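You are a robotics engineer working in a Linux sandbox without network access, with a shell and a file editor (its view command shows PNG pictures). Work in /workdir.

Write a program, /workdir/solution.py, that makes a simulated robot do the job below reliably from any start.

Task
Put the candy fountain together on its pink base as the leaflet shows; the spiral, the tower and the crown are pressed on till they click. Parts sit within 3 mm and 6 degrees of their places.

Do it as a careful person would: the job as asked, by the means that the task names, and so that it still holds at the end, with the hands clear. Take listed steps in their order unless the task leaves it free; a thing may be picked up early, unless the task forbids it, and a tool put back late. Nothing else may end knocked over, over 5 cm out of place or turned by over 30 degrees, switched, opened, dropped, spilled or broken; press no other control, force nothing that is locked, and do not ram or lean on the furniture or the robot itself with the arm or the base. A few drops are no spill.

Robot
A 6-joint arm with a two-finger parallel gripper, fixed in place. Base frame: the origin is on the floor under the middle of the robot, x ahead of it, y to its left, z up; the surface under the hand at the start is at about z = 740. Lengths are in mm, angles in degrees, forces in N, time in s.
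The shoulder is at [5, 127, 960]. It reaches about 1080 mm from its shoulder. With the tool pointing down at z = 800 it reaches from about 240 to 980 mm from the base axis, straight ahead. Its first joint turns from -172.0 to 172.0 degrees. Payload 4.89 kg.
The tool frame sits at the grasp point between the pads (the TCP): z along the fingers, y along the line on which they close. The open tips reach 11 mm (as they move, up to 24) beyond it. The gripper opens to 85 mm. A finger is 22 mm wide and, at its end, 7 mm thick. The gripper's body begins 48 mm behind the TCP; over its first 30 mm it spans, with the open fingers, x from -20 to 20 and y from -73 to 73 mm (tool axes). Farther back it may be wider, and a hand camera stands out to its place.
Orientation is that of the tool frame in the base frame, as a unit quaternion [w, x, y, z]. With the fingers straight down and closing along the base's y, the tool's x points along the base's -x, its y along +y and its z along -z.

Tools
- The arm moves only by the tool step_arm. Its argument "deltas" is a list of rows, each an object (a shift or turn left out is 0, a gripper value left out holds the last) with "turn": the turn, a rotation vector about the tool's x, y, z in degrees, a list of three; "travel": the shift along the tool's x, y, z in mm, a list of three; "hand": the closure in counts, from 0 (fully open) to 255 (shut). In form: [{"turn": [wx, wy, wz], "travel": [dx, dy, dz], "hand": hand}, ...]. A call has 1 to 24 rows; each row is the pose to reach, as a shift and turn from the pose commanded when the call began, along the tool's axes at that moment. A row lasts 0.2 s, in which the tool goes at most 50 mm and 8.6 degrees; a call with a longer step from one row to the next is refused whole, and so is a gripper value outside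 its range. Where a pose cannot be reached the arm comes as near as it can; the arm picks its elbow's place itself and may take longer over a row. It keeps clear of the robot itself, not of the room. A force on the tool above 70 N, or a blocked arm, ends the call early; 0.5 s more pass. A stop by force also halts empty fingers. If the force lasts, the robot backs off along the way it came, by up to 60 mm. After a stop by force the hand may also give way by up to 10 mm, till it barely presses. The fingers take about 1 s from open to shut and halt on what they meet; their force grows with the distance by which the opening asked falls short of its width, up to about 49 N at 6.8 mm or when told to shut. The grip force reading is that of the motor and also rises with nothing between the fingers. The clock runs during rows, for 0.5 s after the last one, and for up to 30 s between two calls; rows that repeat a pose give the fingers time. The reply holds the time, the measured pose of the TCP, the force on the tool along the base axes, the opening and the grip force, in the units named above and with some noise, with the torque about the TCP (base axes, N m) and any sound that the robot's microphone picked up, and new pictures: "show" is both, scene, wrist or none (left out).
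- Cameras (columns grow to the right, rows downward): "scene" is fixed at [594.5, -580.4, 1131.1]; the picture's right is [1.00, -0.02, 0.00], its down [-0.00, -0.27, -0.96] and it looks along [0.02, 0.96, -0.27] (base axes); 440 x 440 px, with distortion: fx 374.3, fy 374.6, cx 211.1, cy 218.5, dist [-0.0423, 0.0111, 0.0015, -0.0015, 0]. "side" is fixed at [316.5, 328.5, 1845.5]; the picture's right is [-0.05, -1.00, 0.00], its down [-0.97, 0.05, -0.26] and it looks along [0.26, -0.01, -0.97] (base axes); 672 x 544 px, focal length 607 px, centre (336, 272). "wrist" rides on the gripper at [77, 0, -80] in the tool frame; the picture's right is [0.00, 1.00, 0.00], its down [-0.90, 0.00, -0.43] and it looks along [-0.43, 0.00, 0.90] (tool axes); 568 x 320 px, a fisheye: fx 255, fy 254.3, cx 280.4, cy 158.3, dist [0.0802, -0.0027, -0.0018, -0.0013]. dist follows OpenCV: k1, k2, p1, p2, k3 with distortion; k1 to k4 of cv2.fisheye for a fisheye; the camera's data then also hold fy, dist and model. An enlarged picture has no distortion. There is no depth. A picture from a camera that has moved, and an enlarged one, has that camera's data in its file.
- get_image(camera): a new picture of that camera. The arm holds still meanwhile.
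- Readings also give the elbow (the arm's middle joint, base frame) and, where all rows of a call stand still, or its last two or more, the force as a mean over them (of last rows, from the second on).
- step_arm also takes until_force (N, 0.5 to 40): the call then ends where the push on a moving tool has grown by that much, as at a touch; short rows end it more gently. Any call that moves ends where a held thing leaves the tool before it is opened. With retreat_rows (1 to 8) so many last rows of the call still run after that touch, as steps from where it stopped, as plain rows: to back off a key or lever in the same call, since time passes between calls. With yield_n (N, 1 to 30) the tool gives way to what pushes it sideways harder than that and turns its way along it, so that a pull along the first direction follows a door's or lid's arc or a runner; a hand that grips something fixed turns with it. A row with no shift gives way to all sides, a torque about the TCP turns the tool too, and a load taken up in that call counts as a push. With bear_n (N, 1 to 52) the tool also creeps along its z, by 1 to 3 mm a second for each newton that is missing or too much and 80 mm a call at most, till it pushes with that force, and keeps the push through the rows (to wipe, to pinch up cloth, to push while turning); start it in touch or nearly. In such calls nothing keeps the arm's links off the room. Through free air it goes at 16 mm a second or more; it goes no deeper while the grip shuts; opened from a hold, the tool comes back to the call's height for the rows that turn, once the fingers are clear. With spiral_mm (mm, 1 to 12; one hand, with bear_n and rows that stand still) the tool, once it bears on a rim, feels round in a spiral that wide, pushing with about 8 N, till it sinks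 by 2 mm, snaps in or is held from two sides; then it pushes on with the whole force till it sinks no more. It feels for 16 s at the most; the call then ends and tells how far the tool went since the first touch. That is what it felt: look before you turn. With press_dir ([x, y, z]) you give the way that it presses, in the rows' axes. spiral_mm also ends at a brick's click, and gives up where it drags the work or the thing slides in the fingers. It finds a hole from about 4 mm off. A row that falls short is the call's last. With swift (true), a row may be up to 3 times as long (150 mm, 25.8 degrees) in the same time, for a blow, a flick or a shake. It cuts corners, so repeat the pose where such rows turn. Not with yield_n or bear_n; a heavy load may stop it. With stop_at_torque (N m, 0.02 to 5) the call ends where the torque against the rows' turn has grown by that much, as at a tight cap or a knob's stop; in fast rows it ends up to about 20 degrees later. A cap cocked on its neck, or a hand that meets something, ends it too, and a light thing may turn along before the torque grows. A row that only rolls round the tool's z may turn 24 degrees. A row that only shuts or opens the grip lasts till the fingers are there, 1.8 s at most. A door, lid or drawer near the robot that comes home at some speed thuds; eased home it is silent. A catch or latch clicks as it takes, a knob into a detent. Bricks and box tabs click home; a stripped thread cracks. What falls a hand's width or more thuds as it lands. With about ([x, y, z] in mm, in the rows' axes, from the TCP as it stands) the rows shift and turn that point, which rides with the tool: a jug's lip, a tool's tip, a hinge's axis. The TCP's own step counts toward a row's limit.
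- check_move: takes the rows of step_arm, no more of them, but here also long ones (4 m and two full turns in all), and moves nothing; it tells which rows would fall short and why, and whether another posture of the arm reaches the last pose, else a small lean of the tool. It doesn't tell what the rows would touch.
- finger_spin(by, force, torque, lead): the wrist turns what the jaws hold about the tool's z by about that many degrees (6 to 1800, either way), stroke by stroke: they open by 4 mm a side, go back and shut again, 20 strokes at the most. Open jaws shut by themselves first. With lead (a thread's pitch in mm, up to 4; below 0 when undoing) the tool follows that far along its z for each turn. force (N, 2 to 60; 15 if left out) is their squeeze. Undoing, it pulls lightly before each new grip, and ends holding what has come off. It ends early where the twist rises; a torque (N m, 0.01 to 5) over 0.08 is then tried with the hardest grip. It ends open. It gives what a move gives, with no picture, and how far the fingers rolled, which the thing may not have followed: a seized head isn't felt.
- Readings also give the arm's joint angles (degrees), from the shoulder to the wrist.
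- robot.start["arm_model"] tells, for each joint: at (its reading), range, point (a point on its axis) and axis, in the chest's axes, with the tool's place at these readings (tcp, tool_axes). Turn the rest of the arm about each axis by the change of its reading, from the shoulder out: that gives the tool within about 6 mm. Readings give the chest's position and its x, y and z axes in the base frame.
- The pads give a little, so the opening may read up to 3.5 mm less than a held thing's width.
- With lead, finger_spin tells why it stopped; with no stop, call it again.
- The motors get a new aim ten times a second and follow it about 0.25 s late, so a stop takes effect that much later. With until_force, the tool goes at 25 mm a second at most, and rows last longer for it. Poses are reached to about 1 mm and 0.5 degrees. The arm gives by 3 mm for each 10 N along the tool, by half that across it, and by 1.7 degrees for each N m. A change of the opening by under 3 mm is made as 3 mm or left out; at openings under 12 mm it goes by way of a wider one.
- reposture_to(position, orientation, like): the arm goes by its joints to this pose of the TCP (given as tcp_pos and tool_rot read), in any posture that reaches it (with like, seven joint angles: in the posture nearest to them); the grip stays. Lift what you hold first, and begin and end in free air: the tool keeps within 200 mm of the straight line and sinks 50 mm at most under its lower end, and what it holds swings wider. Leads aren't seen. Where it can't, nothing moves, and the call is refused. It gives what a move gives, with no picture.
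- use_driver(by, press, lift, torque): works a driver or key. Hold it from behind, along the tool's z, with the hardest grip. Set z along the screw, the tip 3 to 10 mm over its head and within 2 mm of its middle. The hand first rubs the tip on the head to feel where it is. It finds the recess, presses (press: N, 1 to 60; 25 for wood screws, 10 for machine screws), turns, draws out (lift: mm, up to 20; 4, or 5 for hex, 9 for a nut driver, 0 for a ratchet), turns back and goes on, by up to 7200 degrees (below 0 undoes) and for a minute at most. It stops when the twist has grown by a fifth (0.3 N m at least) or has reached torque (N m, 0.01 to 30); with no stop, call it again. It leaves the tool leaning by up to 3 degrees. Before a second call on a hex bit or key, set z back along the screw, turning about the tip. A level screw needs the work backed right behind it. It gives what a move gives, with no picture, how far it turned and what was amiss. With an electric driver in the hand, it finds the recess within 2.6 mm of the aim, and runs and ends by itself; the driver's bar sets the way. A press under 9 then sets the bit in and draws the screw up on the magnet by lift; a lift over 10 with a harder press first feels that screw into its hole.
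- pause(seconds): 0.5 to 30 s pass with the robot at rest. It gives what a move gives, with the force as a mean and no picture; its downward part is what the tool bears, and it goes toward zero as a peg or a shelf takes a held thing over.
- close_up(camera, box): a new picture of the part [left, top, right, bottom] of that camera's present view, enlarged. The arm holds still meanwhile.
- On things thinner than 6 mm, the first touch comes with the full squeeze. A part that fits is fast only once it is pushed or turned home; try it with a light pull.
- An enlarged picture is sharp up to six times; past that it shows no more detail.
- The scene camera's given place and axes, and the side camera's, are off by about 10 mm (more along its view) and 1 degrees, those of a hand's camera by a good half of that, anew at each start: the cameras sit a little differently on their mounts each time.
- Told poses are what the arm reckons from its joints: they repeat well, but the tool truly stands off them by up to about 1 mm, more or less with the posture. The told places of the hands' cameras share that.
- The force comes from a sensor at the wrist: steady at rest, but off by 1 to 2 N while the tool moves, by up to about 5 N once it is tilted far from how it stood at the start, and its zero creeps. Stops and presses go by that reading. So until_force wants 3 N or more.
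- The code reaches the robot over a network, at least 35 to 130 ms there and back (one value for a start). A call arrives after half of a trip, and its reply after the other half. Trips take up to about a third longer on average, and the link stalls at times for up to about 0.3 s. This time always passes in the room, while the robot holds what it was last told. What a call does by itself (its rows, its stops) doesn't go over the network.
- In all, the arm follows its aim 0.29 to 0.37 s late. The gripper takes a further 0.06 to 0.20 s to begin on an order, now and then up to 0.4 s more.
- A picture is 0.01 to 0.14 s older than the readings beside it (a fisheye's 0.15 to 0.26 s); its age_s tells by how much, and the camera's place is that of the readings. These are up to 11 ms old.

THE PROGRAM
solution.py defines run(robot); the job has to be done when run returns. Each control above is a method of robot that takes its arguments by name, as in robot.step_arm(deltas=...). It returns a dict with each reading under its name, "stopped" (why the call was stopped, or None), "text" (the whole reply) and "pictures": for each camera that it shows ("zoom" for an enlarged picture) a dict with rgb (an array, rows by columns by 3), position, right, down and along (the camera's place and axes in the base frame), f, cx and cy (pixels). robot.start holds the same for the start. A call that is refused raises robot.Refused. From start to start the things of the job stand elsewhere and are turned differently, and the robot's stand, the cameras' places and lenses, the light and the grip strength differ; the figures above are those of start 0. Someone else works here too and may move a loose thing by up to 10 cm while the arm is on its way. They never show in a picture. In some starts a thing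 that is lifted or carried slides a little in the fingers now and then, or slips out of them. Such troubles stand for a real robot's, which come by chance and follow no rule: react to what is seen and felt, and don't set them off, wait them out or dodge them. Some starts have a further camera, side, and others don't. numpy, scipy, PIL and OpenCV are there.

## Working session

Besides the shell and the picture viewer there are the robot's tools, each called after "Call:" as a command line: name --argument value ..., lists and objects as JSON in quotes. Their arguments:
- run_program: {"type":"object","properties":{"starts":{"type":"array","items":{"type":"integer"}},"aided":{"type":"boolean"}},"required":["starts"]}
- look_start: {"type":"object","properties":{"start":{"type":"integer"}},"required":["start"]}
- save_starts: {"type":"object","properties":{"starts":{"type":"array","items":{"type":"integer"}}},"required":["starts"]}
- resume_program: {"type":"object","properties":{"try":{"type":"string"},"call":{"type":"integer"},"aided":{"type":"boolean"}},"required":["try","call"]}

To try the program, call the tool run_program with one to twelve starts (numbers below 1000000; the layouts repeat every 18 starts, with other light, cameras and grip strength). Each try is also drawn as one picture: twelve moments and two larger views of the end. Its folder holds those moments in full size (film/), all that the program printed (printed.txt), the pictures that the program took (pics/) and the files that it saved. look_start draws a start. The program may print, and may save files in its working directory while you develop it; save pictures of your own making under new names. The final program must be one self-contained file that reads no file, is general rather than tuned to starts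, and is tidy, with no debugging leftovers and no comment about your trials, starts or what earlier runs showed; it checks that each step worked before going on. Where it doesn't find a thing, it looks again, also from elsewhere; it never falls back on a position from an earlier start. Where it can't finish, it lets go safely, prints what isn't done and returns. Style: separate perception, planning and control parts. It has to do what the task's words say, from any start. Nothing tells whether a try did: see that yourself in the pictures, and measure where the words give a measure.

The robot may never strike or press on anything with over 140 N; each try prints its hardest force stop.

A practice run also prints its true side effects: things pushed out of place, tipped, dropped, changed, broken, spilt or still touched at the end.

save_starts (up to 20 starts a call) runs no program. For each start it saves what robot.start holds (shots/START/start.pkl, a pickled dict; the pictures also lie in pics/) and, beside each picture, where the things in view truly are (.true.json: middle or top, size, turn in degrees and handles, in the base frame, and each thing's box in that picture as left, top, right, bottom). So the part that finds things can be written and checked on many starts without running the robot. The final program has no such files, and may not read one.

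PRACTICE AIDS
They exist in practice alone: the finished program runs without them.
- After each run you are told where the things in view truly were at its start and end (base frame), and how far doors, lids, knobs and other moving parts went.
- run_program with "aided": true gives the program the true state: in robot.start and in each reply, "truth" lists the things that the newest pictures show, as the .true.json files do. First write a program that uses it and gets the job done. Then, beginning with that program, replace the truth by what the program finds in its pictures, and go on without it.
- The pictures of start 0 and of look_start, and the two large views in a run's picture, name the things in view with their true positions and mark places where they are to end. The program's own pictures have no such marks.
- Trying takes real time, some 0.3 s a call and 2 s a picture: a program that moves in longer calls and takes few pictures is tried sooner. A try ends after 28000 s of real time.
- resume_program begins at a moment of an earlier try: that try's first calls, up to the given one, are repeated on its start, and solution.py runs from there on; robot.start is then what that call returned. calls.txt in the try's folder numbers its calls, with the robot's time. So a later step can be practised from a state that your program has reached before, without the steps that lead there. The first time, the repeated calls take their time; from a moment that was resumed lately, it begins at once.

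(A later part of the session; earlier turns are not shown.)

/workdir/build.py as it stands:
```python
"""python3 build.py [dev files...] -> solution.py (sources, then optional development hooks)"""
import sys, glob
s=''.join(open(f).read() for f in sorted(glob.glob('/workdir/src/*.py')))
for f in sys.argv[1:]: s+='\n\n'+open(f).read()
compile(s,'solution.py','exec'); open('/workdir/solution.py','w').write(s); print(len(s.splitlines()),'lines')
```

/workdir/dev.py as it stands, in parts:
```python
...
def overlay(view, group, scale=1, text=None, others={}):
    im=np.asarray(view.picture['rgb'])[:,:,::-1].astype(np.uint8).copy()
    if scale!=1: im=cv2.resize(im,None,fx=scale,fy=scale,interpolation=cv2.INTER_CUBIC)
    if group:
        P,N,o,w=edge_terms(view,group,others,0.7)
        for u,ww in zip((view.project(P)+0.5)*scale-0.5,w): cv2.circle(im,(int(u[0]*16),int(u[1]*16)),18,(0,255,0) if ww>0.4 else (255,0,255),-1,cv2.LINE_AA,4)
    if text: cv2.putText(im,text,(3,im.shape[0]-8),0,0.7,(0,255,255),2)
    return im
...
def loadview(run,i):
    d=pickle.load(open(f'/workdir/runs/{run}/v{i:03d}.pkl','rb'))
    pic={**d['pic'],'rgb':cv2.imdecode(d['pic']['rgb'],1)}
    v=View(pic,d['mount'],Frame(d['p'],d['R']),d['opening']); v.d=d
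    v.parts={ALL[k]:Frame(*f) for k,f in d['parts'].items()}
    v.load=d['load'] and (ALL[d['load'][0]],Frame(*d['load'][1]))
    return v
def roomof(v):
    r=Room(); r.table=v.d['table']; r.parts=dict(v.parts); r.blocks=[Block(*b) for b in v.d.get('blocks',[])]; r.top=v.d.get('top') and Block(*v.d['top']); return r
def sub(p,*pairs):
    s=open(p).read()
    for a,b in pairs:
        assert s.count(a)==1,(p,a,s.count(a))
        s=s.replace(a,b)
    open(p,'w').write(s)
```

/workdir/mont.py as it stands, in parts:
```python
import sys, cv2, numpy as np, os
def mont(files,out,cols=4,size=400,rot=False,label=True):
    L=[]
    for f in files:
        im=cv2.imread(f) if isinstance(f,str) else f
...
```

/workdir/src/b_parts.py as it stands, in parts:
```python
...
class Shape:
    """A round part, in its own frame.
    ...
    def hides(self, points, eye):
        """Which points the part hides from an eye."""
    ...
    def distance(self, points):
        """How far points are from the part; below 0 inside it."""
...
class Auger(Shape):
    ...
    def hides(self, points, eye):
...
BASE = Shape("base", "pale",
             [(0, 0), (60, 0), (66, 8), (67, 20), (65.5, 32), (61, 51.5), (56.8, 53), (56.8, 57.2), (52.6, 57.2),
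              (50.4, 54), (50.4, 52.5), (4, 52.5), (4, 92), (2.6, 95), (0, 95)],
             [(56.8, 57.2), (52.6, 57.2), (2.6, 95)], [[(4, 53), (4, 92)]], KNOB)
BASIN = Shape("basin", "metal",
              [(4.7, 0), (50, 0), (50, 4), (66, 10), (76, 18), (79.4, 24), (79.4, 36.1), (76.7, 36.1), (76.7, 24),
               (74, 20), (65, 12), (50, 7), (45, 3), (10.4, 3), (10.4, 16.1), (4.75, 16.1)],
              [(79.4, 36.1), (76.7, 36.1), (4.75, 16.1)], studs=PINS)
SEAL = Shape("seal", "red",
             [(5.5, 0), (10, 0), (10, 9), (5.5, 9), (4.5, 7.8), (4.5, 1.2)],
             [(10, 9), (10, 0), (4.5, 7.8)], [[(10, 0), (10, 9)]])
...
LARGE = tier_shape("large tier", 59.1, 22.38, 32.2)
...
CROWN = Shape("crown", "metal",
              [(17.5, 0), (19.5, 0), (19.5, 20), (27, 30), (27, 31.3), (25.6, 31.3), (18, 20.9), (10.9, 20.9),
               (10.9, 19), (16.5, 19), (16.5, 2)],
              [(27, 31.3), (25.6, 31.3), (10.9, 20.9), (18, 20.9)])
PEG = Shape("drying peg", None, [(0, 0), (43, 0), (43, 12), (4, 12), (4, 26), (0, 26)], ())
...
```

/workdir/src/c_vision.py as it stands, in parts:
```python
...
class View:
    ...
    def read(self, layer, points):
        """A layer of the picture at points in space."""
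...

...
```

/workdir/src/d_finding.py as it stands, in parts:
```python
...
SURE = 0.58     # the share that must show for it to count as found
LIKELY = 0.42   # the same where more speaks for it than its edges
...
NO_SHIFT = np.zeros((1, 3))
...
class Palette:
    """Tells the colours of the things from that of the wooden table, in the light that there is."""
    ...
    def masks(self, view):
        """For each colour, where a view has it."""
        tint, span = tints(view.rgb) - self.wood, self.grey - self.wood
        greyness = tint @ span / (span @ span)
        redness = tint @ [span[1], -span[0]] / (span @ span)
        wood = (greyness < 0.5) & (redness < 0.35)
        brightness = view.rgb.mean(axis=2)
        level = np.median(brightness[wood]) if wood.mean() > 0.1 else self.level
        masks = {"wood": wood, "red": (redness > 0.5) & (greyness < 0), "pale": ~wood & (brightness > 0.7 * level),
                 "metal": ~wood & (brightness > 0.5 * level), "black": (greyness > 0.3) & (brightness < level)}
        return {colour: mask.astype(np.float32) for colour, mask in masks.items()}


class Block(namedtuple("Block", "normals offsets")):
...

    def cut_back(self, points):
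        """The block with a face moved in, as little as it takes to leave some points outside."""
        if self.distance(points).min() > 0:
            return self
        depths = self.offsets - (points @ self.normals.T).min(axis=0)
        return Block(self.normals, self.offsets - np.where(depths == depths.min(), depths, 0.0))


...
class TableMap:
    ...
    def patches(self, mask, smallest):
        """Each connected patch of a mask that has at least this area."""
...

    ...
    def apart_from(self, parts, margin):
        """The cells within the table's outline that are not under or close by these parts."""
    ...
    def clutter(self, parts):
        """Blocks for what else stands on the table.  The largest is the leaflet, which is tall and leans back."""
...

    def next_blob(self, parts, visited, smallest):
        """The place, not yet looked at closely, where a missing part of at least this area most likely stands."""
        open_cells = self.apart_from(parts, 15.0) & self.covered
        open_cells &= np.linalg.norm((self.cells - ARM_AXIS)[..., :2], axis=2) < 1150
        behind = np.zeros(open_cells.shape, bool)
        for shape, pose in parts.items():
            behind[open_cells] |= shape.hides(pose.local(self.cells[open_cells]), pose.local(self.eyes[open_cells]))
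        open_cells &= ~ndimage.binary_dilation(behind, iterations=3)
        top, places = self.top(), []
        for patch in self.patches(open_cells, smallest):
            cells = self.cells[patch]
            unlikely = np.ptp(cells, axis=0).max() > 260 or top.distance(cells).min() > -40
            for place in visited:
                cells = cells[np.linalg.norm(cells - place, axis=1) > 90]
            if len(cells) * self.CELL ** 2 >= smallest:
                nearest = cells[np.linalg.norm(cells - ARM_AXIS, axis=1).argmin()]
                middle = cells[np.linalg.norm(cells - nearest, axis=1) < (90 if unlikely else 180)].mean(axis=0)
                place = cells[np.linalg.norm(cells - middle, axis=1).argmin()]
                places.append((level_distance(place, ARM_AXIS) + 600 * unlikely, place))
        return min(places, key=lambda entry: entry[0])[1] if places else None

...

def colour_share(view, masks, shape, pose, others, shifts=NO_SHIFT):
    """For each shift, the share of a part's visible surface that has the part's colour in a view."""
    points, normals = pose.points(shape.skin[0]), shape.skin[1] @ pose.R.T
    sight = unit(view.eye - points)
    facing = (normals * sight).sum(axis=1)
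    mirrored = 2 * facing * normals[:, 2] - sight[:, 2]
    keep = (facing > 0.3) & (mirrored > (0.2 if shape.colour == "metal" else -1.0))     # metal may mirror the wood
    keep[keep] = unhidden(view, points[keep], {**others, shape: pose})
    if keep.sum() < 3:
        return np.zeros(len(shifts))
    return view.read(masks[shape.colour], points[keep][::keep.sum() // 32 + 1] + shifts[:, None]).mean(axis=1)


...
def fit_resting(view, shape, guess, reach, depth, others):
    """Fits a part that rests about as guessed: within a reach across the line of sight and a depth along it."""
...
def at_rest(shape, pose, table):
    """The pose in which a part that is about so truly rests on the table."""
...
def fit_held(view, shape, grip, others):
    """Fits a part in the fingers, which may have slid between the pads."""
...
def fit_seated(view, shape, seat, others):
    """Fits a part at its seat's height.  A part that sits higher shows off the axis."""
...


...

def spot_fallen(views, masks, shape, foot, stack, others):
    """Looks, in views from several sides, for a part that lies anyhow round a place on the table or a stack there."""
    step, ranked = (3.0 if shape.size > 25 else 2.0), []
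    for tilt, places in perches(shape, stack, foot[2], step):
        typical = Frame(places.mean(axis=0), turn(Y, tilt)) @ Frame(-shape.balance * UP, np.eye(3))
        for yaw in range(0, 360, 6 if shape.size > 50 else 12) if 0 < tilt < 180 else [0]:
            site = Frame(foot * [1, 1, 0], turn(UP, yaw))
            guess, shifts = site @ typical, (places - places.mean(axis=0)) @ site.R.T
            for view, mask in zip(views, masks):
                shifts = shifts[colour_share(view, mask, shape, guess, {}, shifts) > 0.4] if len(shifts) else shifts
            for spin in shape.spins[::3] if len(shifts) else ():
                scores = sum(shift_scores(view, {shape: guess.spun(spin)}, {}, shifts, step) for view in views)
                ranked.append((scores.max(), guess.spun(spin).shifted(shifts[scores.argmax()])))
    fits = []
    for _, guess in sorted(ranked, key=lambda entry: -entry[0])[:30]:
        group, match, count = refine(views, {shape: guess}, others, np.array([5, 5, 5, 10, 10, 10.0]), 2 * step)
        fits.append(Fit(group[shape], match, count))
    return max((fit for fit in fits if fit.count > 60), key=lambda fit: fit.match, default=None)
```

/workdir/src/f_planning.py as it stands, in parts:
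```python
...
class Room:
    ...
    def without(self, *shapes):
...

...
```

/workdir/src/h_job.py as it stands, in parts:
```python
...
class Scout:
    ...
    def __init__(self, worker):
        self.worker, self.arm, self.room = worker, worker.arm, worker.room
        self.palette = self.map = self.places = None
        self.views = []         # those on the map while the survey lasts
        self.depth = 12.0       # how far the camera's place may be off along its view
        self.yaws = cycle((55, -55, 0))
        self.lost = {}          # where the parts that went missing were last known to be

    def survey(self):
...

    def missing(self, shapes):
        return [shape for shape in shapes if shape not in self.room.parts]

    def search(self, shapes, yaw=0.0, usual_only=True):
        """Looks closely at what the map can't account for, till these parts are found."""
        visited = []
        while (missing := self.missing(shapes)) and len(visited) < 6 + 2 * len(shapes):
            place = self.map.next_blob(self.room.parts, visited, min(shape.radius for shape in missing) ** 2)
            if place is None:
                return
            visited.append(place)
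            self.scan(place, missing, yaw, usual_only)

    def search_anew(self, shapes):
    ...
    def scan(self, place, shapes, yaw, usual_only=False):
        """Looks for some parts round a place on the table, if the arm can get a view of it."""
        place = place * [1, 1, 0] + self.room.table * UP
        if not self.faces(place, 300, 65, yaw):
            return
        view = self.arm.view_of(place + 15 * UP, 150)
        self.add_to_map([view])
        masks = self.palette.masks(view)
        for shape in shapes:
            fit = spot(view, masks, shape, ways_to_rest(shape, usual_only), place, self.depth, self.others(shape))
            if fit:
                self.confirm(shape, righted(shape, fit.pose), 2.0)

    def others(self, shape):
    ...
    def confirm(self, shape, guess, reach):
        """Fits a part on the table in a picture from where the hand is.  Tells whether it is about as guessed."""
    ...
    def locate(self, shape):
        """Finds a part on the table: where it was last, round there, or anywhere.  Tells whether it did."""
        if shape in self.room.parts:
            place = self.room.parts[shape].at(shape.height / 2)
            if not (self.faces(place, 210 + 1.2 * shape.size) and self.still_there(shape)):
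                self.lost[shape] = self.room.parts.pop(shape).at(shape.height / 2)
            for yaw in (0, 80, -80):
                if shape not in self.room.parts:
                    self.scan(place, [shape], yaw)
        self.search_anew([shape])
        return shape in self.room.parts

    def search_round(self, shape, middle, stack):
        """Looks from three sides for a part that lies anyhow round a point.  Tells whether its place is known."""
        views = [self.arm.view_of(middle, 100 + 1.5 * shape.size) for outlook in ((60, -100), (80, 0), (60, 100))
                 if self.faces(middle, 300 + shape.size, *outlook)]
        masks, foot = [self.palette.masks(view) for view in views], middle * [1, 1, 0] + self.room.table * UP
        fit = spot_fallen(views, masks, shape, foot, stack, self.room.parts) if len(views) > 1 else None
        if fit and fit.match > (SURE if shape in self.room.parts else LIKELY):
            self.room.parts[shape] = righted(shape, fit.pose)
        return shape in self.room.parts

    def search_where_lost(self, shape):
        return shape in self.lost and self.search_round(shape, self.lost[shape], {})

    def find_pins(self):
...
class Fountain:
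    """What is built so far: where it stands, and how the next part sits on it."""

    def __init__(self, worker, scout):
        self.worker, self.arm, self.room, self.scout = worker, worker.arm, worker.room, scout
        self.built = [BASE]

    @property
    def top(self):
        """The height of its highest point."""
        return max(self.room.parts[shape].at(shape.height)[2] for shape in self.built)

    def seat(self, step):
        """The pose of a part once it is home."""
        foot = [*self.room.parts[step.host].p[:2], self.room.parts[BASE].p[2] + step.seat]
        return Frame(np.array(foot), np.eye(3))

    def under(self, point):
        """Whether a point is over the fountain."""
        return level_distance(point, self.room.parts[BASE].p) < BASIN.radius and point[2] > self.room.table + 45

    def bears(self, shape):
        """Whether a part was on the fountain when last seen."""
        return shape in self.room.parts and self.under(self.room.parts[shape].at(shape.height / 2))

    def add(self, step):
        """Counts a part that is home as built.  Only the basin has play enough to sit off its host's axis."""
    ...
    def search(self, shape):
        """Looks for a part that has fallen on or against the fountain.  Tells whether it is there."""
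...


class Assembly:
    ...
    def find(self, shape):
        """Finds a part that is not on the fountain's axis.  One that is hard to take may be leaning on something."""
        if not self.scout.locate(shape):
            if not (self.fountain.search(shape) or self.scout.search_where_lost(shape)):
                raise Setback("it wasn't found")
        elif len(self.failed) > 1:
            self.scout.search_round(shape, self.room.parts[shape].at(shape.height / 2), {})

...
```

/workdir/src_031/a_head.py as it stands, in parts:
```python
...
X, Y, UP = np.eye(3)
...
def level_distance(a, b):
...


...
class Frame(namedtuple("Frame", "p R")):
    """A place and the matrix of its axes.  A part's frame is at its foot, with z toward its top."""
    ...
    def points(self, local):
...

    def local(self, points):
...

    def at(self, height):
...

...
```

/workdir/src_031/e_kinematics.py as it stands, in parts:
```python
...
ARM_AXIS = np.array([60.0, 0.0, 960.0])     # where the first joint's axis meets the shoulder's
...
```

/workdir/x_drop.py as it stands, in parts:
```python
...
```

View /workdir/view/a.png

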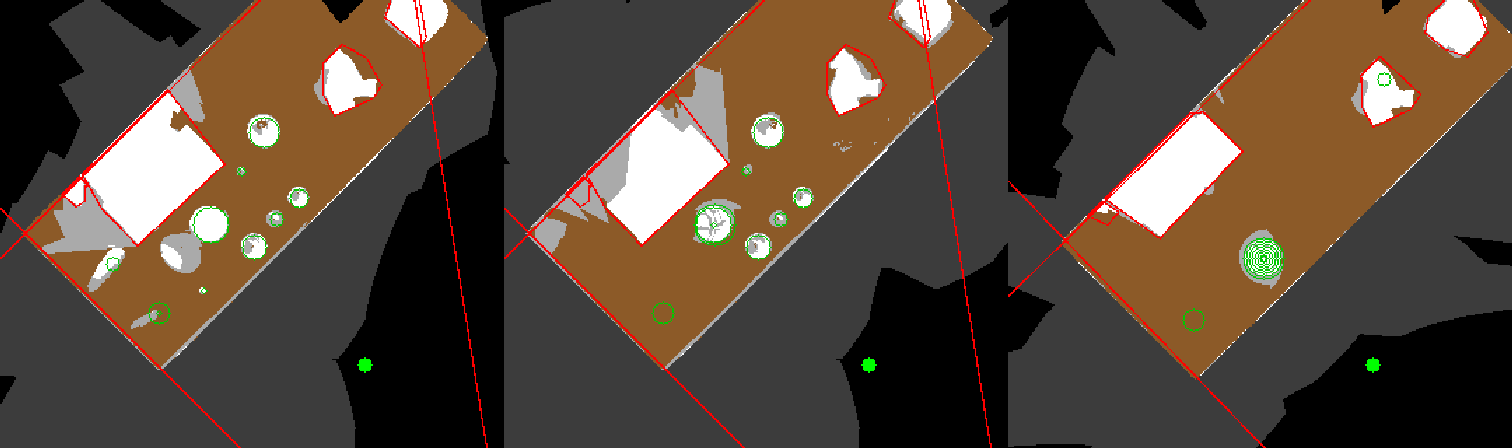

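View /workdir/runs/033_start328/film.png

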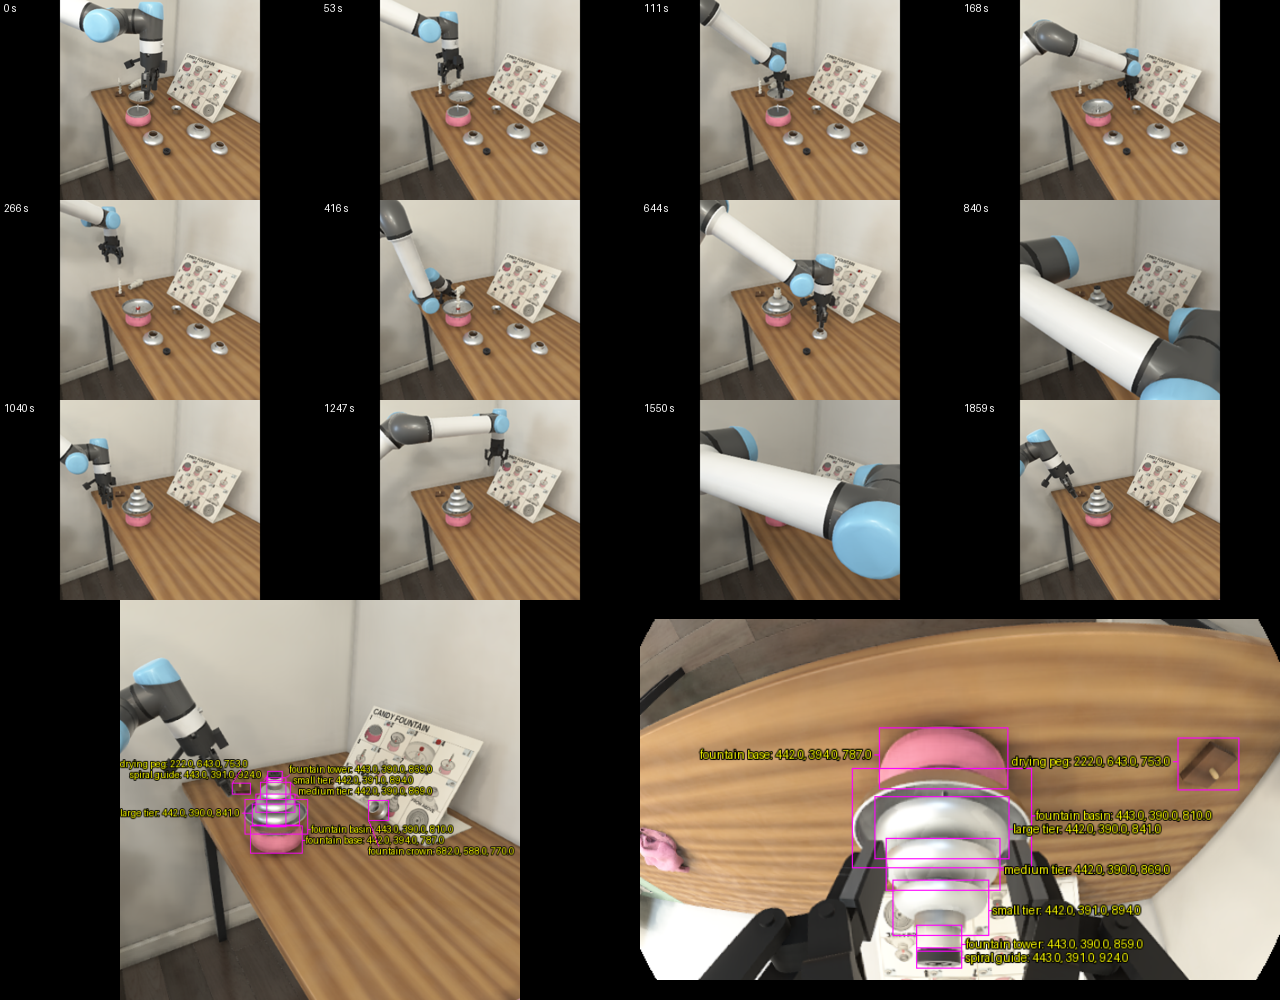

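```bash
cd /workdir && sed -n '/DROPPED crown/,$p' runs/033_start328/log.txt | grep -B2 "take crown" | grep -E "fit_rest|fallen" | cut -c1-130; cat t23.py; ls runs/033_start328/o*fallen* | tr '\n' ' '
```

```text
[461   817s]   v140 fit_resting crown m=0.71 n=29 [1070.1  -30.2  758.2] tilt 75.5  err [ 400.8 -625.6   -7.9] tt 132
[472   840s]   v145 fit_resting crown m=0.64 n=27 [1069.4  -32.5  757.8] tilt 77.9  err [ 400.  -628.2   -8.9] tt 132
[518   954s]   v164 fallen crown m=0.44 n=132 [372.4 345.  849.5] tilt 110.0 err [-297.8 -233.2   74.1] tt 132 9s
[536   988s]   v172 fit_resting crown m=0.97 n=76 [289.2 290.8 759.3] tilt 79.6  err [-381.9 -285.4   -7.8] tt 132
[545  1009s]   v173 fallen crown m=0.45 n=181 [319.7 270.7 763.5] tilt 88.4 err [-351.7 -304.8   -6.1] tt 132 31s
[560  1063s]   v181 fit_resting crown m=0.98 n=82 [396.6 180.4 760.7] tilt 79.2  err [-274.4 -395.8   -6.3] tt 132
[568  1082s]   v182 fallen crown m=0.62 n=151 [319.8 197.9 783.7] tilt 125.9 err [-353.3 -398.1    4.6] tt 132 29s
[616  1218s]   v201 fallen crown m=0.51 n=127 [588.8 723.5 775.2] tilt 113.1 err [-102.9  125.8   -1. ] tt 132 23s
[629  1269s]   v208 fit_resting crown m=0.99 n=79 [561.2 773.9 759.3] tilt 76.6  err [-135.2  191.8   -7.1] tt 132
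[635  1284s]   v209 fallen crown m=0.67 n=142 [565.3 747.9 773.7] tilt 103.2 err [-122.7  174.9    0.2] tt 132 23s
[663  1362s]   v221 fallen crown m=0.67 n=121 [1043.   -53.6  774.2] tilt 119.3 err [ 347.8 -645.    -3.5] tt 132 24s
[678  1414s]   v227 fit_resting crown m=0.70 n=29 [1069.6  -19.6  759.1] tilt 75.5  err [ 400.8 -614.9   -7. ] tt 132
[684  1424s]   v228 fallen crown m=0.44 n=124 [1048.6  -63.2  778.4] tilt 120.2 err [ 353.1 -651.4    0.5] tt 132 21s
[695  1464s]   v235 fit_resting crown m=0.72 n=27 [1068.2  -21.7  757.6] tilt 76.4  err [ 399.5 -617.    -8.7] tt 132
[701  1475s]   v236 fallen crown m=0.48 n=106 [1053.4  -52.6  768.2] tilt 120.9 err [ 358.  -640.8   -9.8] tt 132 24s
[712  1515s]   v243 fit_resting crown m=0.71 n=27 [1067.7  -21.9  757.7] tilt 76.6  err [ 399.1 -617.2   -8.7] tt 132
[718  1525s]   v244 fallen crown m=0.41 n=77 [988.9 -67.2 751.6] tilt 67.6 err [ 321.3 -654.6  -12.5] tt 132 18s
[731  1573s]   v251 fit_resting crown m=0.72 n=27 [1067.7  -21.7  757.6] tilt 76.4  err [ 399.1 -617.    -8.7] tt 132
[737  1584s]   v252 fallen crown m=0.59 n=118 [1005.3  -92.   773.2] tilt 114.4 err [ 309.1 -678.2   -3.3] tt 132 19s
[756  1642s]   v260 fit_resting crown m=0.61 n=27 [1000.5  -90.5  759. ] tilt 75.2  err [ 314.6 -693.1   -7.1] tt 132
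[762  1651s]   v261 fallen crown m=0.49 n=79 [996.3 -96.9 775.5] tilt 116.0 err [ 300.3 -686.    -1.4] tt 132 17s
[774  1696s]   v268 fit_resting crown m=0.61 n=77 [1074.2  -32.6  754.1] tilt 75.8  err [ 403.5 -630.8  -12.1] tt 132
[780  1707s]   v269 fallen crown m=0.40 n=75 [988.5 -63.4 756.4] tilt 64.9 err [ 320.6 -651.3   -6.9] tt 132 16s
[827  1833s]   v290 fallen crown m=0.43 n=141 [371.1 346.7 850.1] tilt 110.3 err [-299.2 -232.4   74.6] tt 132 7s
import glob,re,collections,numpy as np
D=collections.defaultdict(list)
for f in glob.glob('runs/02[1-9]*/log.txt'):
    for m in re.finditer(r'(fit_seated|fit_held) (\D+?) m=([\d.]+) n=(\d+).*err \[(.*?)\]',open(f).read()):
        e=np.array(m[5].split(),float)
        if np.linalg.norm(e)<3: D[m[1],m[2]].append(float(m[3]))
for k in sorted(D): print(k,len(D[k]),np.sort(D[k])[:6],np.median(D[k]))
runs/033_start328/o164_fallen.jpg runs/033_start328/o165_fallen.jpg runs/033_start328/o166_fallen.jpg runs/033_start328/o173_fallen.jpg runs/033_start328/o174_fallen.jpg runs/033_start328/o175_fallen.jpg runs/033_start328/o182_fallen.jpg runs/033_start328/o183_fallen.jpg runs/033_start328/o184_fallen.jpg runs/033_start328/o201_fallen.jpg runs/033_start328/o202_fallen.jpg runs/033_start328/o203_fallen.jpg runs/033_start328/o209_fallen.jpg runs/033_start328/o210_fallen.jpg runs/033_start328/o211_fallen.jpg runs/033_start328/o221_fallen.jpg runs/033_start328/o222_fallen.jpg runs/033_start328/o223_fallen.jpg runs/033_start328/o228_fallen.jpg runs/033_start328/o229_fallen.jpg runs/033_start328/o230_fallen.jpg runs/033_start328/o236_fallen.jpg runs/033_start328/o237_fallen.jpg runs/033_start328/o238_fallen.jpg runs/033_start328/o244_fallen.jpg runs/033_start328/o245_fallen.jpg runs/033_start328/o246_fallen.jpg runs/033_start328/o252_fallen.jpg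 runs/033_start328/o253_fallen.jpg runs/033_start328/o254_fallen.jpg runs/033_start328/o261_fallen.jpg runs/033_start328/o262_fallen.jpg runs/033_start328/o263_fallen.jpg runs/033_start328/o269_fallen.jpg runs/033_start328/o270_fallen.jpg runs/033_start328/o271_fallen.jpg runs/033_start328/o290_fallen.jpg runs/033_start328/o291_fallen.jpg runs/033_start328/o292_fallen.jpg 
```

```bash
cd /workdir && grep -E "(fit_resting|fallen) (crown|.* tier|basin)" runs/0[23]*/log.txt | awk '{ if ($NF>20) print }' | python3 -c "
import sys,re,numpy as np
for l in sys.stdin:
    m=re.search(r'runs/(\S+)/log.*? v(\d+) (\S+) (\D+?) m=([\d.]+) n=(\d+).*tilt ([\d.]+).*err \[(.*?)\] tt (\d+)',l)
    if m and np.linalg.norm(np.array(m[8].split(),float))<12: print(m[1],m[2],m[3],m[4],m[5],m[6],m[7],m[9])
" | head -50
```

```text
030_start241 369 fit_resting crown 0.76 73 76.7 77
030_start241 370 fit_resting crown 0.66 115 77.0 77
031_start317 100 fit_resting crown 0.79 29 76.4 77
031_start317 101 fit_resting crown 0.84 113 77.0 77
032_start243 146 fit_resting crown 0.93 29 76.8 77
032_start243 147 fit_resting crown 0.78 121 77.1 77
032_start249 145 fit_resting crown 0.84 79 77.0 77
032_start249 146 fit_resting crown 0.74 117 77.1 77
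033_start244 146 fit_resting crown 0.64 115 77.2 77
033_start244 147 fit_resting crown 0.67 117 77.1 77
033_start245 124 fit_resting medium tier 0.89 115 179.5 180
033_start245 125 fit_resting medium tier 0.78 108 178.8 180
033_start245 127 fit_resting medium tier 0.19 115 179.8 180
033_start245 129 fit_resting medium tier 0.89 115 179.6 180
033_start245 130 fit_resting medium tier 0.88 108 179.8 180
033_start246 137 fallen large tier 0.56 395 68.5 68
033_start246 179 fit_resting crown 0.75 29 76.6 77
033_start246 180 fit_resting crown 0.81 27 76.2 77
033_start246 182 fit_resting crown 0.81 25 76.4 77
033_start246 184 fit_resting crown 0.82 27 76.8 77
033_start246 185 fit_resting crown 0.63 114 77.1 77
033_start325 124 fit_resting crown 0.88 25 77.4 77
033_start325 126 fit_resting crown 0.88 27 76.8 77
033_start325 127 fit_resting crown 0.89 115 77.0 77
033_start326 58 fallen basin 0.70 499 25.5 25
033_start327 112 fallen large tier 0.61 393 64.7 65
033_start327 162 fit_resting crown 0.87 118 77.1 77
033_start327 163 fit_resting crown 0.56 74 77.1 77
033_start327 165 fit_resting crown 0.80 115 77.0 77
033_start327 166 fit_resting crown 0.78 109 77.0 77
```

```bash
cd /workdir && cat > t26.py <<'E'
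from dev import *
cases=[('030_start241',369),('030_start241',370),('031_start317',100),('031_start317',101),('032_start249',145),('033_start246',180),('033_start246',185),('033_start327',163),('033_start325',126),('032_start243',146)]
old=CROWN
new=Shape("crown","metal",CROWN.section,[*CROWN.rings,(19.5,0),(17.5,0)],[[(19.5,0),(19.5,20)],[(19.5,20),(27,30)]])
ims=[]
for run,i in cases:
    v=loadview(run,i); r=roomof(v); g=r.parts[CROWN]
    f=fit_resting(v,old,at_rest(old,g,r.table),6,0,r.without(CROWN)); n=fit_resting(v,new,at_rest(old,g,r.table),6,0,r.without(CROWN))
    t=v.d['truth']['fountain crown']['centre']
    print(run,i,'%.2f %d'%(f.match,f.count),f.pose.at(15.65)-t,'%.2f %d'%(n.match,n.count),n.pose.at(15.65)-t)
    ims.append(cv2.resize(overlay(v,{new:n.pose}),(300,300)))
cv2.imwrite('view/a.png',np.vstack([np.hstack(ims[:5]),np.hstack(ims[5:])]))
E
python3 t26.py
```

```text
Traceback (most recent call last):
  File "/workdir/t26.py", line 7, in <module>
    v=loadview(run,i); r=roomof(v); g=r.parts[CROWN]
                                      ~~~~~~~^^^^^^^
KeyError: <dev.Shape object at 0x7ff40eab1c50>
```

View /workdir/view/a.png

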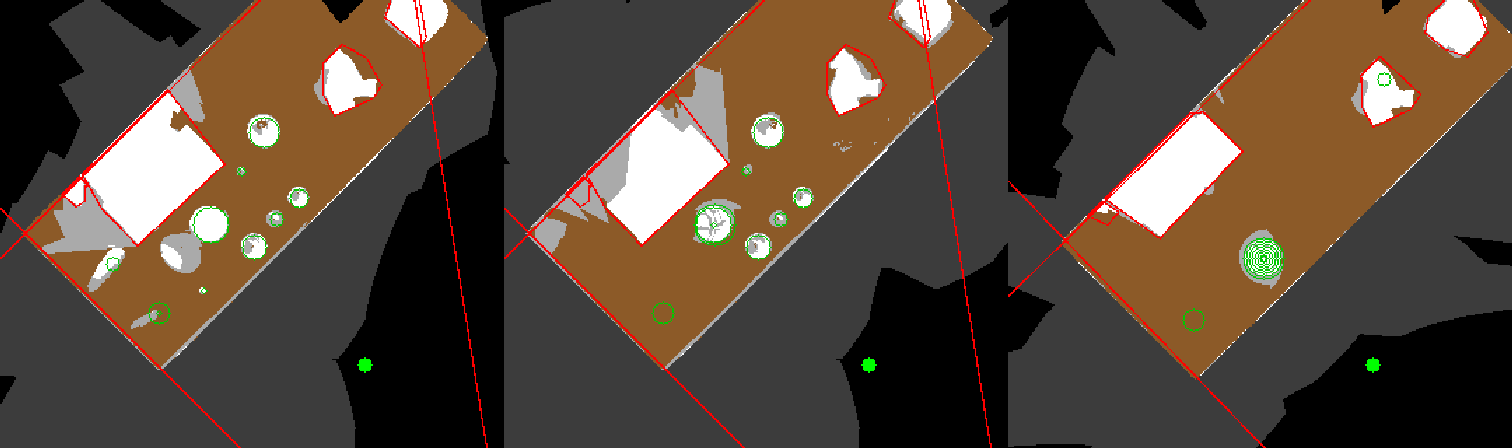

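```bash
cd /workdir && sed -i 's/r=roomof(v); g=r.parts\[CROWN\]/r=roomof(v); g=r.parts.get(CROWN) or loadview(run,i+1).parts[CROWN]/' t26.py && python3 t26.py
```

```text
030_start241 369 0.75 73 [-3.36 -1.07 -2.64] 0.74 125 [-2.09  0.05  1.  ]
030_start241 370 0.66 115 [-0.75 -0.16 -0.82] 0.66 160 [-0.74 -0.21  0.29]
031_start317 100 0.79 29 [ 0.25  0.09 -0.76] 0.73 110 [-0.99  0.64  0.22]
031_start317 101 0.84 113 [-0.27  0.34 -1.13] 0.78 159 [-0.43  0.11 -0.38]
032_start249 145 0.83 79 [-0.1  -0.39 -1.22] 0.70 126 [-0.04 -0.2  -0.32]
033_start246 180 0.81 27 [ 0.45  0.21 -0.83] 0.74 110 [-0.96  0.7   0.1 ]
033_start246 185 0.63 114 [ 0.44 -0.28 -1.08] 0.55 159 [ 0.34 -0.34 -0.12]
033_start327 163 0.56 74 [-1.24 -7.12 -2.3 ] 0.73 122 [-0.21 -1.05 -0.19]
033_start325 126 0.88 27 [ 0.08  0.86 -0.33] 0.60 114 [0.3  0.06 0.63]
032_start243 146 0.92 29 [-0.26 -0.52 -0.12] 0.75 116 [-1.36  0.18  0.91]
```

View /workdir/view/a.png

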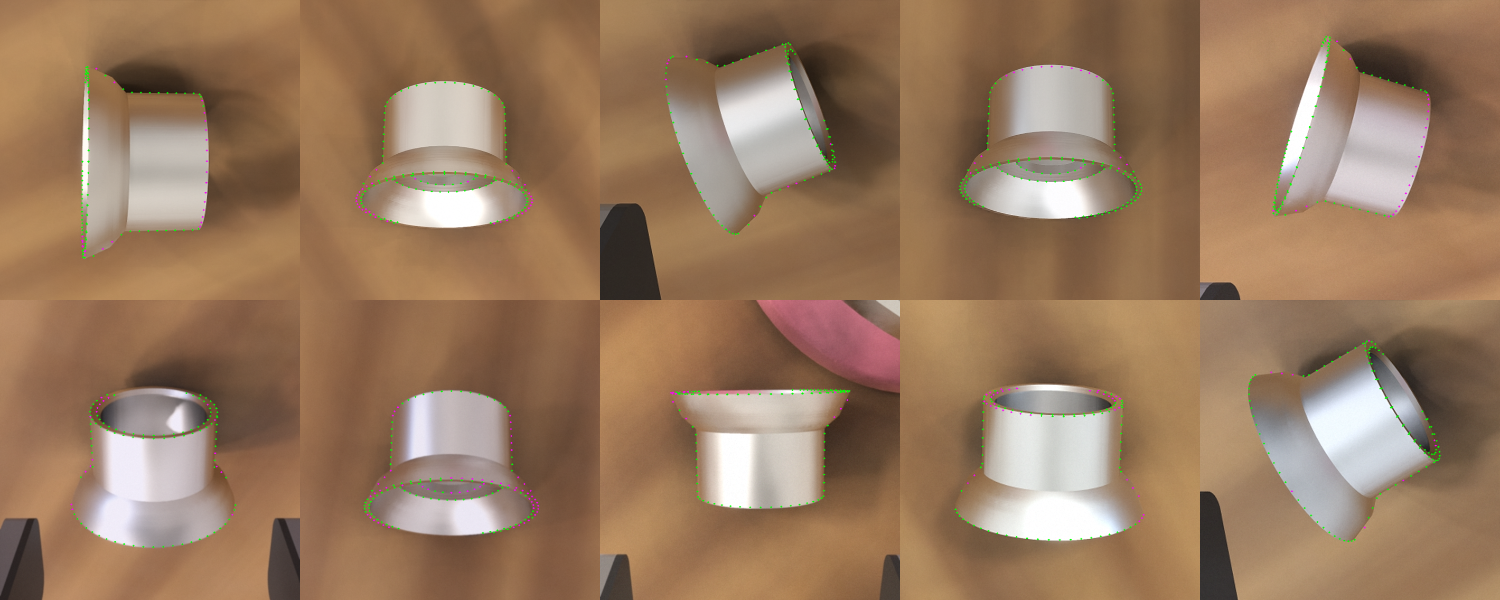

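```bash
cd /workdir && cat > t27.py <<'E'
from dev import *
import re,collections
variants={'old':CROWN,
 'A':Shape("crown","metal",CROWN.section,[*CROWN.rings,(19.5,0),(19.5,20)],[[(19.5,1),(19.5,19)]]),
 'B':Shape("crown","metal",CROWN.section,[*CROWN.rings,(19.5,0),(16.5,2),(19.5,20)],[[(19.5,1),(19.5,19)]]),
 'C':Shape("crown","metal",CROWN.section,[*CROWN.rings,(19.3,0.2),(19.5,20)],[[(19.5,1),(19.5,19)]])}
D=collections.defaultdict(list)
for f in sorted(glob.glob('runs/03[0-3]*/log.txt')):
    run=f.split('/')[1]
    for m in re.finditer(r'v(\d+) (fit_resting|fit_seated|fit_held) crown m=([\d.]+) n=(\d+).*err \[(.*?)\] tt (\d+)',open(f).read()):
        if np.linalg.norm(np.array(m[5].split(),float))>4 or int(m[1])<45: continue
        v=loadview(run,int(m[1])); r=roomof(v); t=v.d['truth']['fountain crown']['centre']; kind=m[2]+('L' if int(m[6])>20 else '')
        for k,s in variants.items():
            o=r.without(CROWN)
            if m[2]=='fit_resting':
                g=r.parts.get(CROWN) or loadview(run,int(m[1])+1).parts.get(CROWN)
                if not g: continue
                fit=fit_resting(v,s,at_rest(s,g,r.table),6,0,o)
            elif m[2]=='fit_held': fit=fit_held(v,s,v.load[1],o)
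            else: fit=fit_seated(v,s,Frame(np.r_[r.parts[BASIN].p[:2],r.parts[BASE].p[2]+174],np.eye(3)),o)
            D[kind,k].append((fit.match,fit.count,*(fit.pose.at(15.65)-t)))
for k in sorted(D):
    a=np.array(D[k]); print(k,len(a),'min',np.sort(a[:,0])[:3],'med %.2f n %d'%(np.median(a[:,0]),np.median(a[:,1])),'mean',a[:,2:].mean(0),'sd',a[:,2:].std(0))
E
timeout 550 python3 t27.py
```

```text
('fit_held', 'A') 26 min [0.56 0.68 0.68] med 0.81 n 159 mean [0.01 0.06 0.  ] sd [0.62 0.38 0.76]
('fit_held', 'B') 26 min [0.55 0.68 0.68] med 0.80 n 168 mean [-0.05  0.02  0.05] sd [0.62 0.38 0.75]
('fit_held', 'C') 26 min [0.55 0.68 0.68] med 0.77 n 153 mean [0.07 0.19 0.02] sd [0.78 0.7  0.76]
('fit_held', 'old') 26 min [0.54 0.67 0.75] med 0.81 n 143 mean [ 0.31  0.18 -0.28] sd [0.67 0.37 0.82]
('fit_heldL', 'A') 2 min [0.69 0.85] med 0.77 n 101 mean [-0.85  0.17  0.08] sd [0.15 0.47 0.23]
('fit_heldL', 'B') 2 min [0.69 0.74] med 0.71 n 112 mean [-0.89  0.21  0.1 ] sd [0.19 0.52 0.25]
('fit_heldL', 'C') 2 min [0.67 0.86] med 0.76 n 100 mean [-1.14  0.28  0.74] sd [0.43 0.85 0.  ]
('fit_heldL', 'old') 2 min [0.   0.74] med 0.37 n 65 mean [-0.84  0.44 -0.51] sd [0.18 0.59 0.72]
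('fit_resting', 'A') 64 min [0.73 0.77 0.77] med 0.84 n 178 mean [ 0.32 -0.02 -0.54] sd [0.62 0.44 0.56]
('fit_resting', 'B') 64 min [0.73 0.77 0.77] med 0.84 n 178 mean [ 0.32 -0.02 -0.54] sd [0.62 0.44 0.56]
('fit_resting', 'C') 64 min [0.73 0.77 0.77] med 0.84 n 178 mean [ 0.32 -0.02 -0.54] sd [0.62 0.44 0.56]
('fit_resting', 'old') 64 min [0.73 0.77 0.77] med 0.84 n 178 mean [ 0.32 -0.02 -0.54] sd [0.62 0.44 0.56]
('fit_restingL', 'A') 19 min [0.58 0.58 0.6 ] med 0.67 n 164 mean [ 0.02 -0.22 -0.5 ] sd [0.55 0.65 0.85]
('fit_restingL', 'B') 19 min [0.55 0.58 0.58] med 0.67 n 164 mean [-0.03 -0.22 -0.47] sd [0.63 0.64 0.89]
('fit_restingL', 'C') 19 min [0.55 0.57 0.61] med 0.65 n 157 mean [ 0.14 -0.19 -0.88] sd [0.6  0.67 0.82]
('fit_restingL', 'old') 19 min [0.63 0.64 0.66] med 0.80 n 113 mean [ 0.15 -0.13 -0.79] sd [0.5  0.61 0.76]
('fit_seated', 'A') 38 min [0.69 0.71 0.73] med 0.77 n 197 mean [ 0.77  0.66 -0.86] sd [0.67 0.66 0.76]
('fit_seated', 'B') 38 min [0.69 0.71 0.73] med 0.77 n 197 mean [ 0.77  0.66 -0.86] sd [0.67 0.66 0.76]
('fit_seated', 'C') 38 min [0.7  0.72 0.73] med 0.77 n 191 mean [ 0.8   0.67 -0.86] sd [0.67 0.66 0.76]
('fit_seated', 'old') 38 min [0.75 0.77 0.78] med 0.82 n 178 mean [ 0.81  0.68 -0.86] sd [0.67 0.65 0.76]
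```

```bash
cd /workdir && grep -E " fallen " runs/0[23]*/log.txt | python3 -c "
import sys,re,numpy as np,collections
D=collections.defaultdict(list)
for l in sys.stdin:
    m=re.search(r'runs/(\S+)/log.*? v(\d+) (\S+) (\D+?) m=([\d.]+) n=(\d+).*tilt ([\d.]+).*err \[(.*?)\] tt (\d+)',l)
    if m: D[m[4],bool(np.linalg.norm(np.array(m[8].split(),float))<8)].append((float(m[5]),int(m[6])))
for k in sorted(D): print(k,len(D[k]),sorted(D[k])[:8] if k[1] else sorted(D[k])[-6:])
"
```

```text
('basin', False) 15 [(0.28, 80), (0.29, 78), (0.29, 79), (0.29, 79), (0.3, 77), (0.31, 79)]
('basin', True) 1 [(0.7, 499)]
('crown', False) 13 [(0.49, 79), (0.51, 127), (0.59, 118), (0.62, 151), (0.67, 121), (0.67, 142)]
('large tier', False) 31 [(0.16, 447), (0.16, 459), (0.16, 459), (0.16, 463), (0.17, 414), (0.21, 405)]
('large tier', True) 3 [(0.56, 395), (0.61, 393), (0.71, 378)]
('seal', True) 12 [(0.81, 139), (0.82, 147), (0.87, 152), (0.88, 139), (0.9, 140), (0.91, 140), (0.91, 140), (0.91, 141)]
('spiral', False) 10 [(0.15, 564), (0.21, 453), (0.21, 455), (0.22, 442), (0.22, 444), (0.22, 452)]
('tower', False) 30 [(0.25, 640), (0.25, 641), (0.25, 681), (0.25, 683), (0.25, 685), (0.26, 529)]
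```

```bash
cd /workdir && cat > /tmp/e.py <<'E'
from ed import sub
sub('src/b_parts.py',
('[(27, 31.3), (25.6, 31.3), (10.9, 20.9), (18, 20.9)])','[(27, 31.3), (25.6, 31.3), (10.9, 20.9), (18, 20.9), (19.5, 0), (19.5, 20)], [[(19.5, 1), (19.5, 19)]])'))
sub('src/d_finding.py',
('''    def cut_back(self, points):
''','''    def hides(self, points, eyes):
        """Which points the block holds, or hides from the eyes that go with them."""
        return np.any([self.distance(points + share * (eyes - points)) < 0 for share in np.arange(0, 1, 0.04)], axis=0)

    def cut_back(self, points):
'''),
('''    def next_blob(self, parts, visited, smallest):
        """The place, not yet looked at closely, where a missing part of at least this area most likely stands."""
        open_cells = self.apart_from(parts, 15.0) & self.covered
        open_cells &= np.linalg.norm((self.cells - ARM_AXIS)[..., :2], axis=2) < 1150
        behind = np.zeros(open_cells.shape, bool)
        for shape, pose in parts.items():
            behind[open_cells] |= shape.hides(pose.local(self.cells[open_cells]), pose.local(self.eyes[open_cells]))
        open_cells &= ~ndimage.binary_dilation(behind, iterations=3)
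        top, places = self.top(), []
        for patch in self.patches(open_cells, smallest):
''','''    def unexplained(self, parts, blocks):
        """The cells within the arm's reach that are covered by something else than these parts and blocks."""
        open_cells = self.apart_from(parts, 15.0) & self.covered
        open_cells &= np.linalg.norm((self.cells - ARM_AXIS)[..., :2], axis=2) < 1150
        behind = np.zeros(open_cells.shape, bool)
        for shape, pose in parts.items():
            behind[open_cells] |= shape.hides(pose.local(self.cells[open_cells]), pose.local(self.eyes[open_cells]))
        open_cells &= ~ndimage.binary_dilation(behind, iterations=3)
        for block in blocks:
            open_cells[open_cells] = ~block.hides(self.cells[open_cells], self.eyes[open_cells])
        return open_cells

    def next_blob(self, open_cells, visited, smallest, origin):
        """The likeliest place in some cells for a part of at least this area: not yet visited, and near an origin."""
        top, places = self.top(), []
        for patch in self.patches(open_cells, smallest):
'''),
('places.append((level_distance(place, ARM_AXIS) + 600 * unlikely, place))','places.append((level_distance(place, origin) + 600 * unlikely, place))'),
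('''        masks = {"wood": wood, "red":''','''        masks = {"wood": wood, "any": ~wood, "red":'''),
('''def colour_share(view, masks, shape, pose, others, shifts=NO_SHIFT):
    """For each shift, the share of a part's visible surface that has the part's colour in a view."""
''','''def colour_share(view, masks, shape, pose, others, shifts=NO_SHIFT, colour=None):
    """For each shift, the share of a part's visible surface that has its own, or a given, colour in a view."""
'''),
('''    return view.read(masks[shape.colour], points[keep][::keep.sum() // 32 + 1] + shifts[:, None]).mean(axis=1)
''','''    points = points[keep][::keep.sum() // 32 + 1]
    return view.read(masks[colour or shape.colour], points + shifts[:, None]).mean(axis=1)
'''),
('''            for view, mask in zip(views, masks):
                shifts = shifts[colour_share(view, mask, shape, guess, {}, shifts) > 0.4] if len(shifts) else shifts
''','''            shifts = colour_sieve(views, masks, shape, guess, shifts)
'''),
('''def spot_fallen(''','''def colour_sieve(views, masks, shape, pose, shifts):
    """The shifts of a part at which no view shows bare wood, and some view shows the part's colour."""
    for view, mask in zip(views, masks):
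        shifts = shifts[colour_share(view, mask, shape, pose, {}, shifts, "any") > 0.4]
        if not len(shifts):
            return shifts
    shares = [colour_share(view, mask, shape, pose, {}, shifts) for view, mask in zip(views, masks)]
    return shifts[np.max(shares, axis=0) > 0.5]


def spot_fallen('''),
('if fit.count > 60)','if fit.count > 2 * shape.size + 15)'),
)
sub('src/h_job.py',
('''        self.lost = {}          # where the parts that went missing were last known to be
''','''        self.lost = {}          # where on the table the parts that went missing were last thought to be
        self.visited = []       # the places that the last search looked at
'''),
('''        visited = []
        while (missing := self.missing(shapes)) and len(visited) < 6 + 2 * len(shapes):
            place = self.map.next_blob(self.room.parts, visited, min(shape.radius for shape in missing) ** 2)
            if place is None:
                return
            visited.append(place)
            self.scan(place, missing, yaw, usual_only)
''','''        self.visited = []
        while (missing := self.missing(shapes)) and len(self.visited) < 6 + 2 * len(shapes):
            place = self.map.next_blob(self.map.unexplained(self.room.parts, self.fixtures), self.visited,
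                                       min(shape.radius for shape in missing) ** 2, self.lost.get(missing[0], ARM_AXIS))
            if place is None:
                return
            self.visited.append(place)
            self.scan(place, missing, yaw, usual_only)
'''),
('''    def missing(self, shapes):
''','''    @property
    def fixtures(self):
        """The obstacles that are known to be no parts.  While the survey lasts, any of them may be one."""
        return [] if self.places is None else self.room.blocks

    def believable(self, shape, pose):
        """Whether a part can be at a pose: over the table, and not deep in a wall or in clutter."""
        middle = pose.at(shape.height / 2)[None]
        return self.room.top.distance(middle) < 15 and all(block.distance(middle) > -25 for block in self.fixtures)

    def missing(self, shapes):
'''),
('''            if fit:
                self.confirm(''','''            if fit and self.believable(shape, fit.pose):
                self.confirm('''),
('''                self.lost[shape] = self.room.parts.pop(shape).at(shape.height / 2)
''','''                self.lost[shape] = place * [1, 1, 0] + self.room.table * UP
                del self.room.parts[shape]
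'''),
('''        if fit and fit.match > (SURE if shape in self.room.parts else LIKELY):
''','''        if fit and fit.match > (SURE if shape in self.room.parts else LIKELY) and self.believable(shape, fit.pose):
'''),
('''    def search_where_lost(self, shape):
        return shape in self.lost and self.search_round(shape, self.lost[shape], {})
''','''    def search_closely(self, shape):
        """Looks for a part that leans on something: where it was lost, and where the last search saw something."""
        places = [self.lost[shape]] if shape in self.lost else []
        return any(self.search_round(shape, place + 15 * UP, {}) for place in self.visited[:2] + places)
'''),
('self.scout.search_where_lost(shape)','self.scout.search_closely(shape)'),
)
E
PYTHONPATH=. python3 /tmp/e.py && cat > t28.py <<'E'
from dev import *
import sys
def fallen(run,i,shape,name,stack):
    V=[loadview(run,i+j) for j in range(3)]; pal=Palette([loadview(run,j) for j in (1,2,3)]); r=roomof(V[0]); b=r.parts[BASE]
    st={s:p for s,p in r.parts.items() if level_distance(p.p,b.p)<5} if stack is True else {}
    t=time.time(); f=spot_fallen(V,[pal.masks(v) for v in V],shape,b.p if st else np.r_[stack,r.table],st,r.without(shape)); tr=V[2].d['truth'][name]
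    print(run,i,f and ('%.2f'%f.match,f.count,f.pose.at(shape.height/2)-tr['centre'],round(f.pose.tilt),tr['tilt']),'%.0fs'%(time.time()-t),flush=True)
fallen('033_start329',76,SEAL,'spindle seal',True)
fallen('033_start329',79,SEAL,'spindle seal',(524,445))
fallen('033_start328',164,CROWN,'fountain crown',True)
fallen('033_start328',182,CROWN,'fountain crown',(396,180))
fallen('033_start328',201,CROWN,'fountain crown',(600,700))
fallen('033_start328',209,CROWN,'fountain crown',(561,773))
fallen('033_start328',221,CROWN,'fountain crown',(1040,-30))
fallen('033_start246',137,LARGE,'large tier',True)
fallen('033_start326',58,BASIN,'fountain basin',True)
E
timeout 560 python3 t28.py
```

```text
033_start329 76 None 8s
033_start329 79 ('0.71', 64, array([1.92, 0.29, 2.58]), 105, 104) 19s
033_start328 164 ('0.23', 306, array([-204.41, -254.1 ,   84.55]), 92, 132) 8s
033_start328 182 ('0.28', 342, array([-276.24, -404.9 ,   -1.58]), 102, 132) 35s
033_start328 201 ('0.33', 332, array([-111.91,  125.84,    0.28]), 114, 132) 27s
033_start328 209 ('0.32', 359, array([-112.67,  140.15,   -3.83]), 104, 132) 27s
033_start328 221 ('0.28', 339, array([ 342.07, -638.99,    1.98]), 116, 132) 27s
033_start246 137 ('0.56', 395, array([-0.75, -0.37,  0.04]), 68, 68) 22s
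033_start326 58 ('0.70', 499, array([ 1.71, -0.33,  0.36]), 25, 25) 28s
```

```bash
cd /workdir && python3 build.py x_hook.py x_drop.py
```

```text
2168 lines
```

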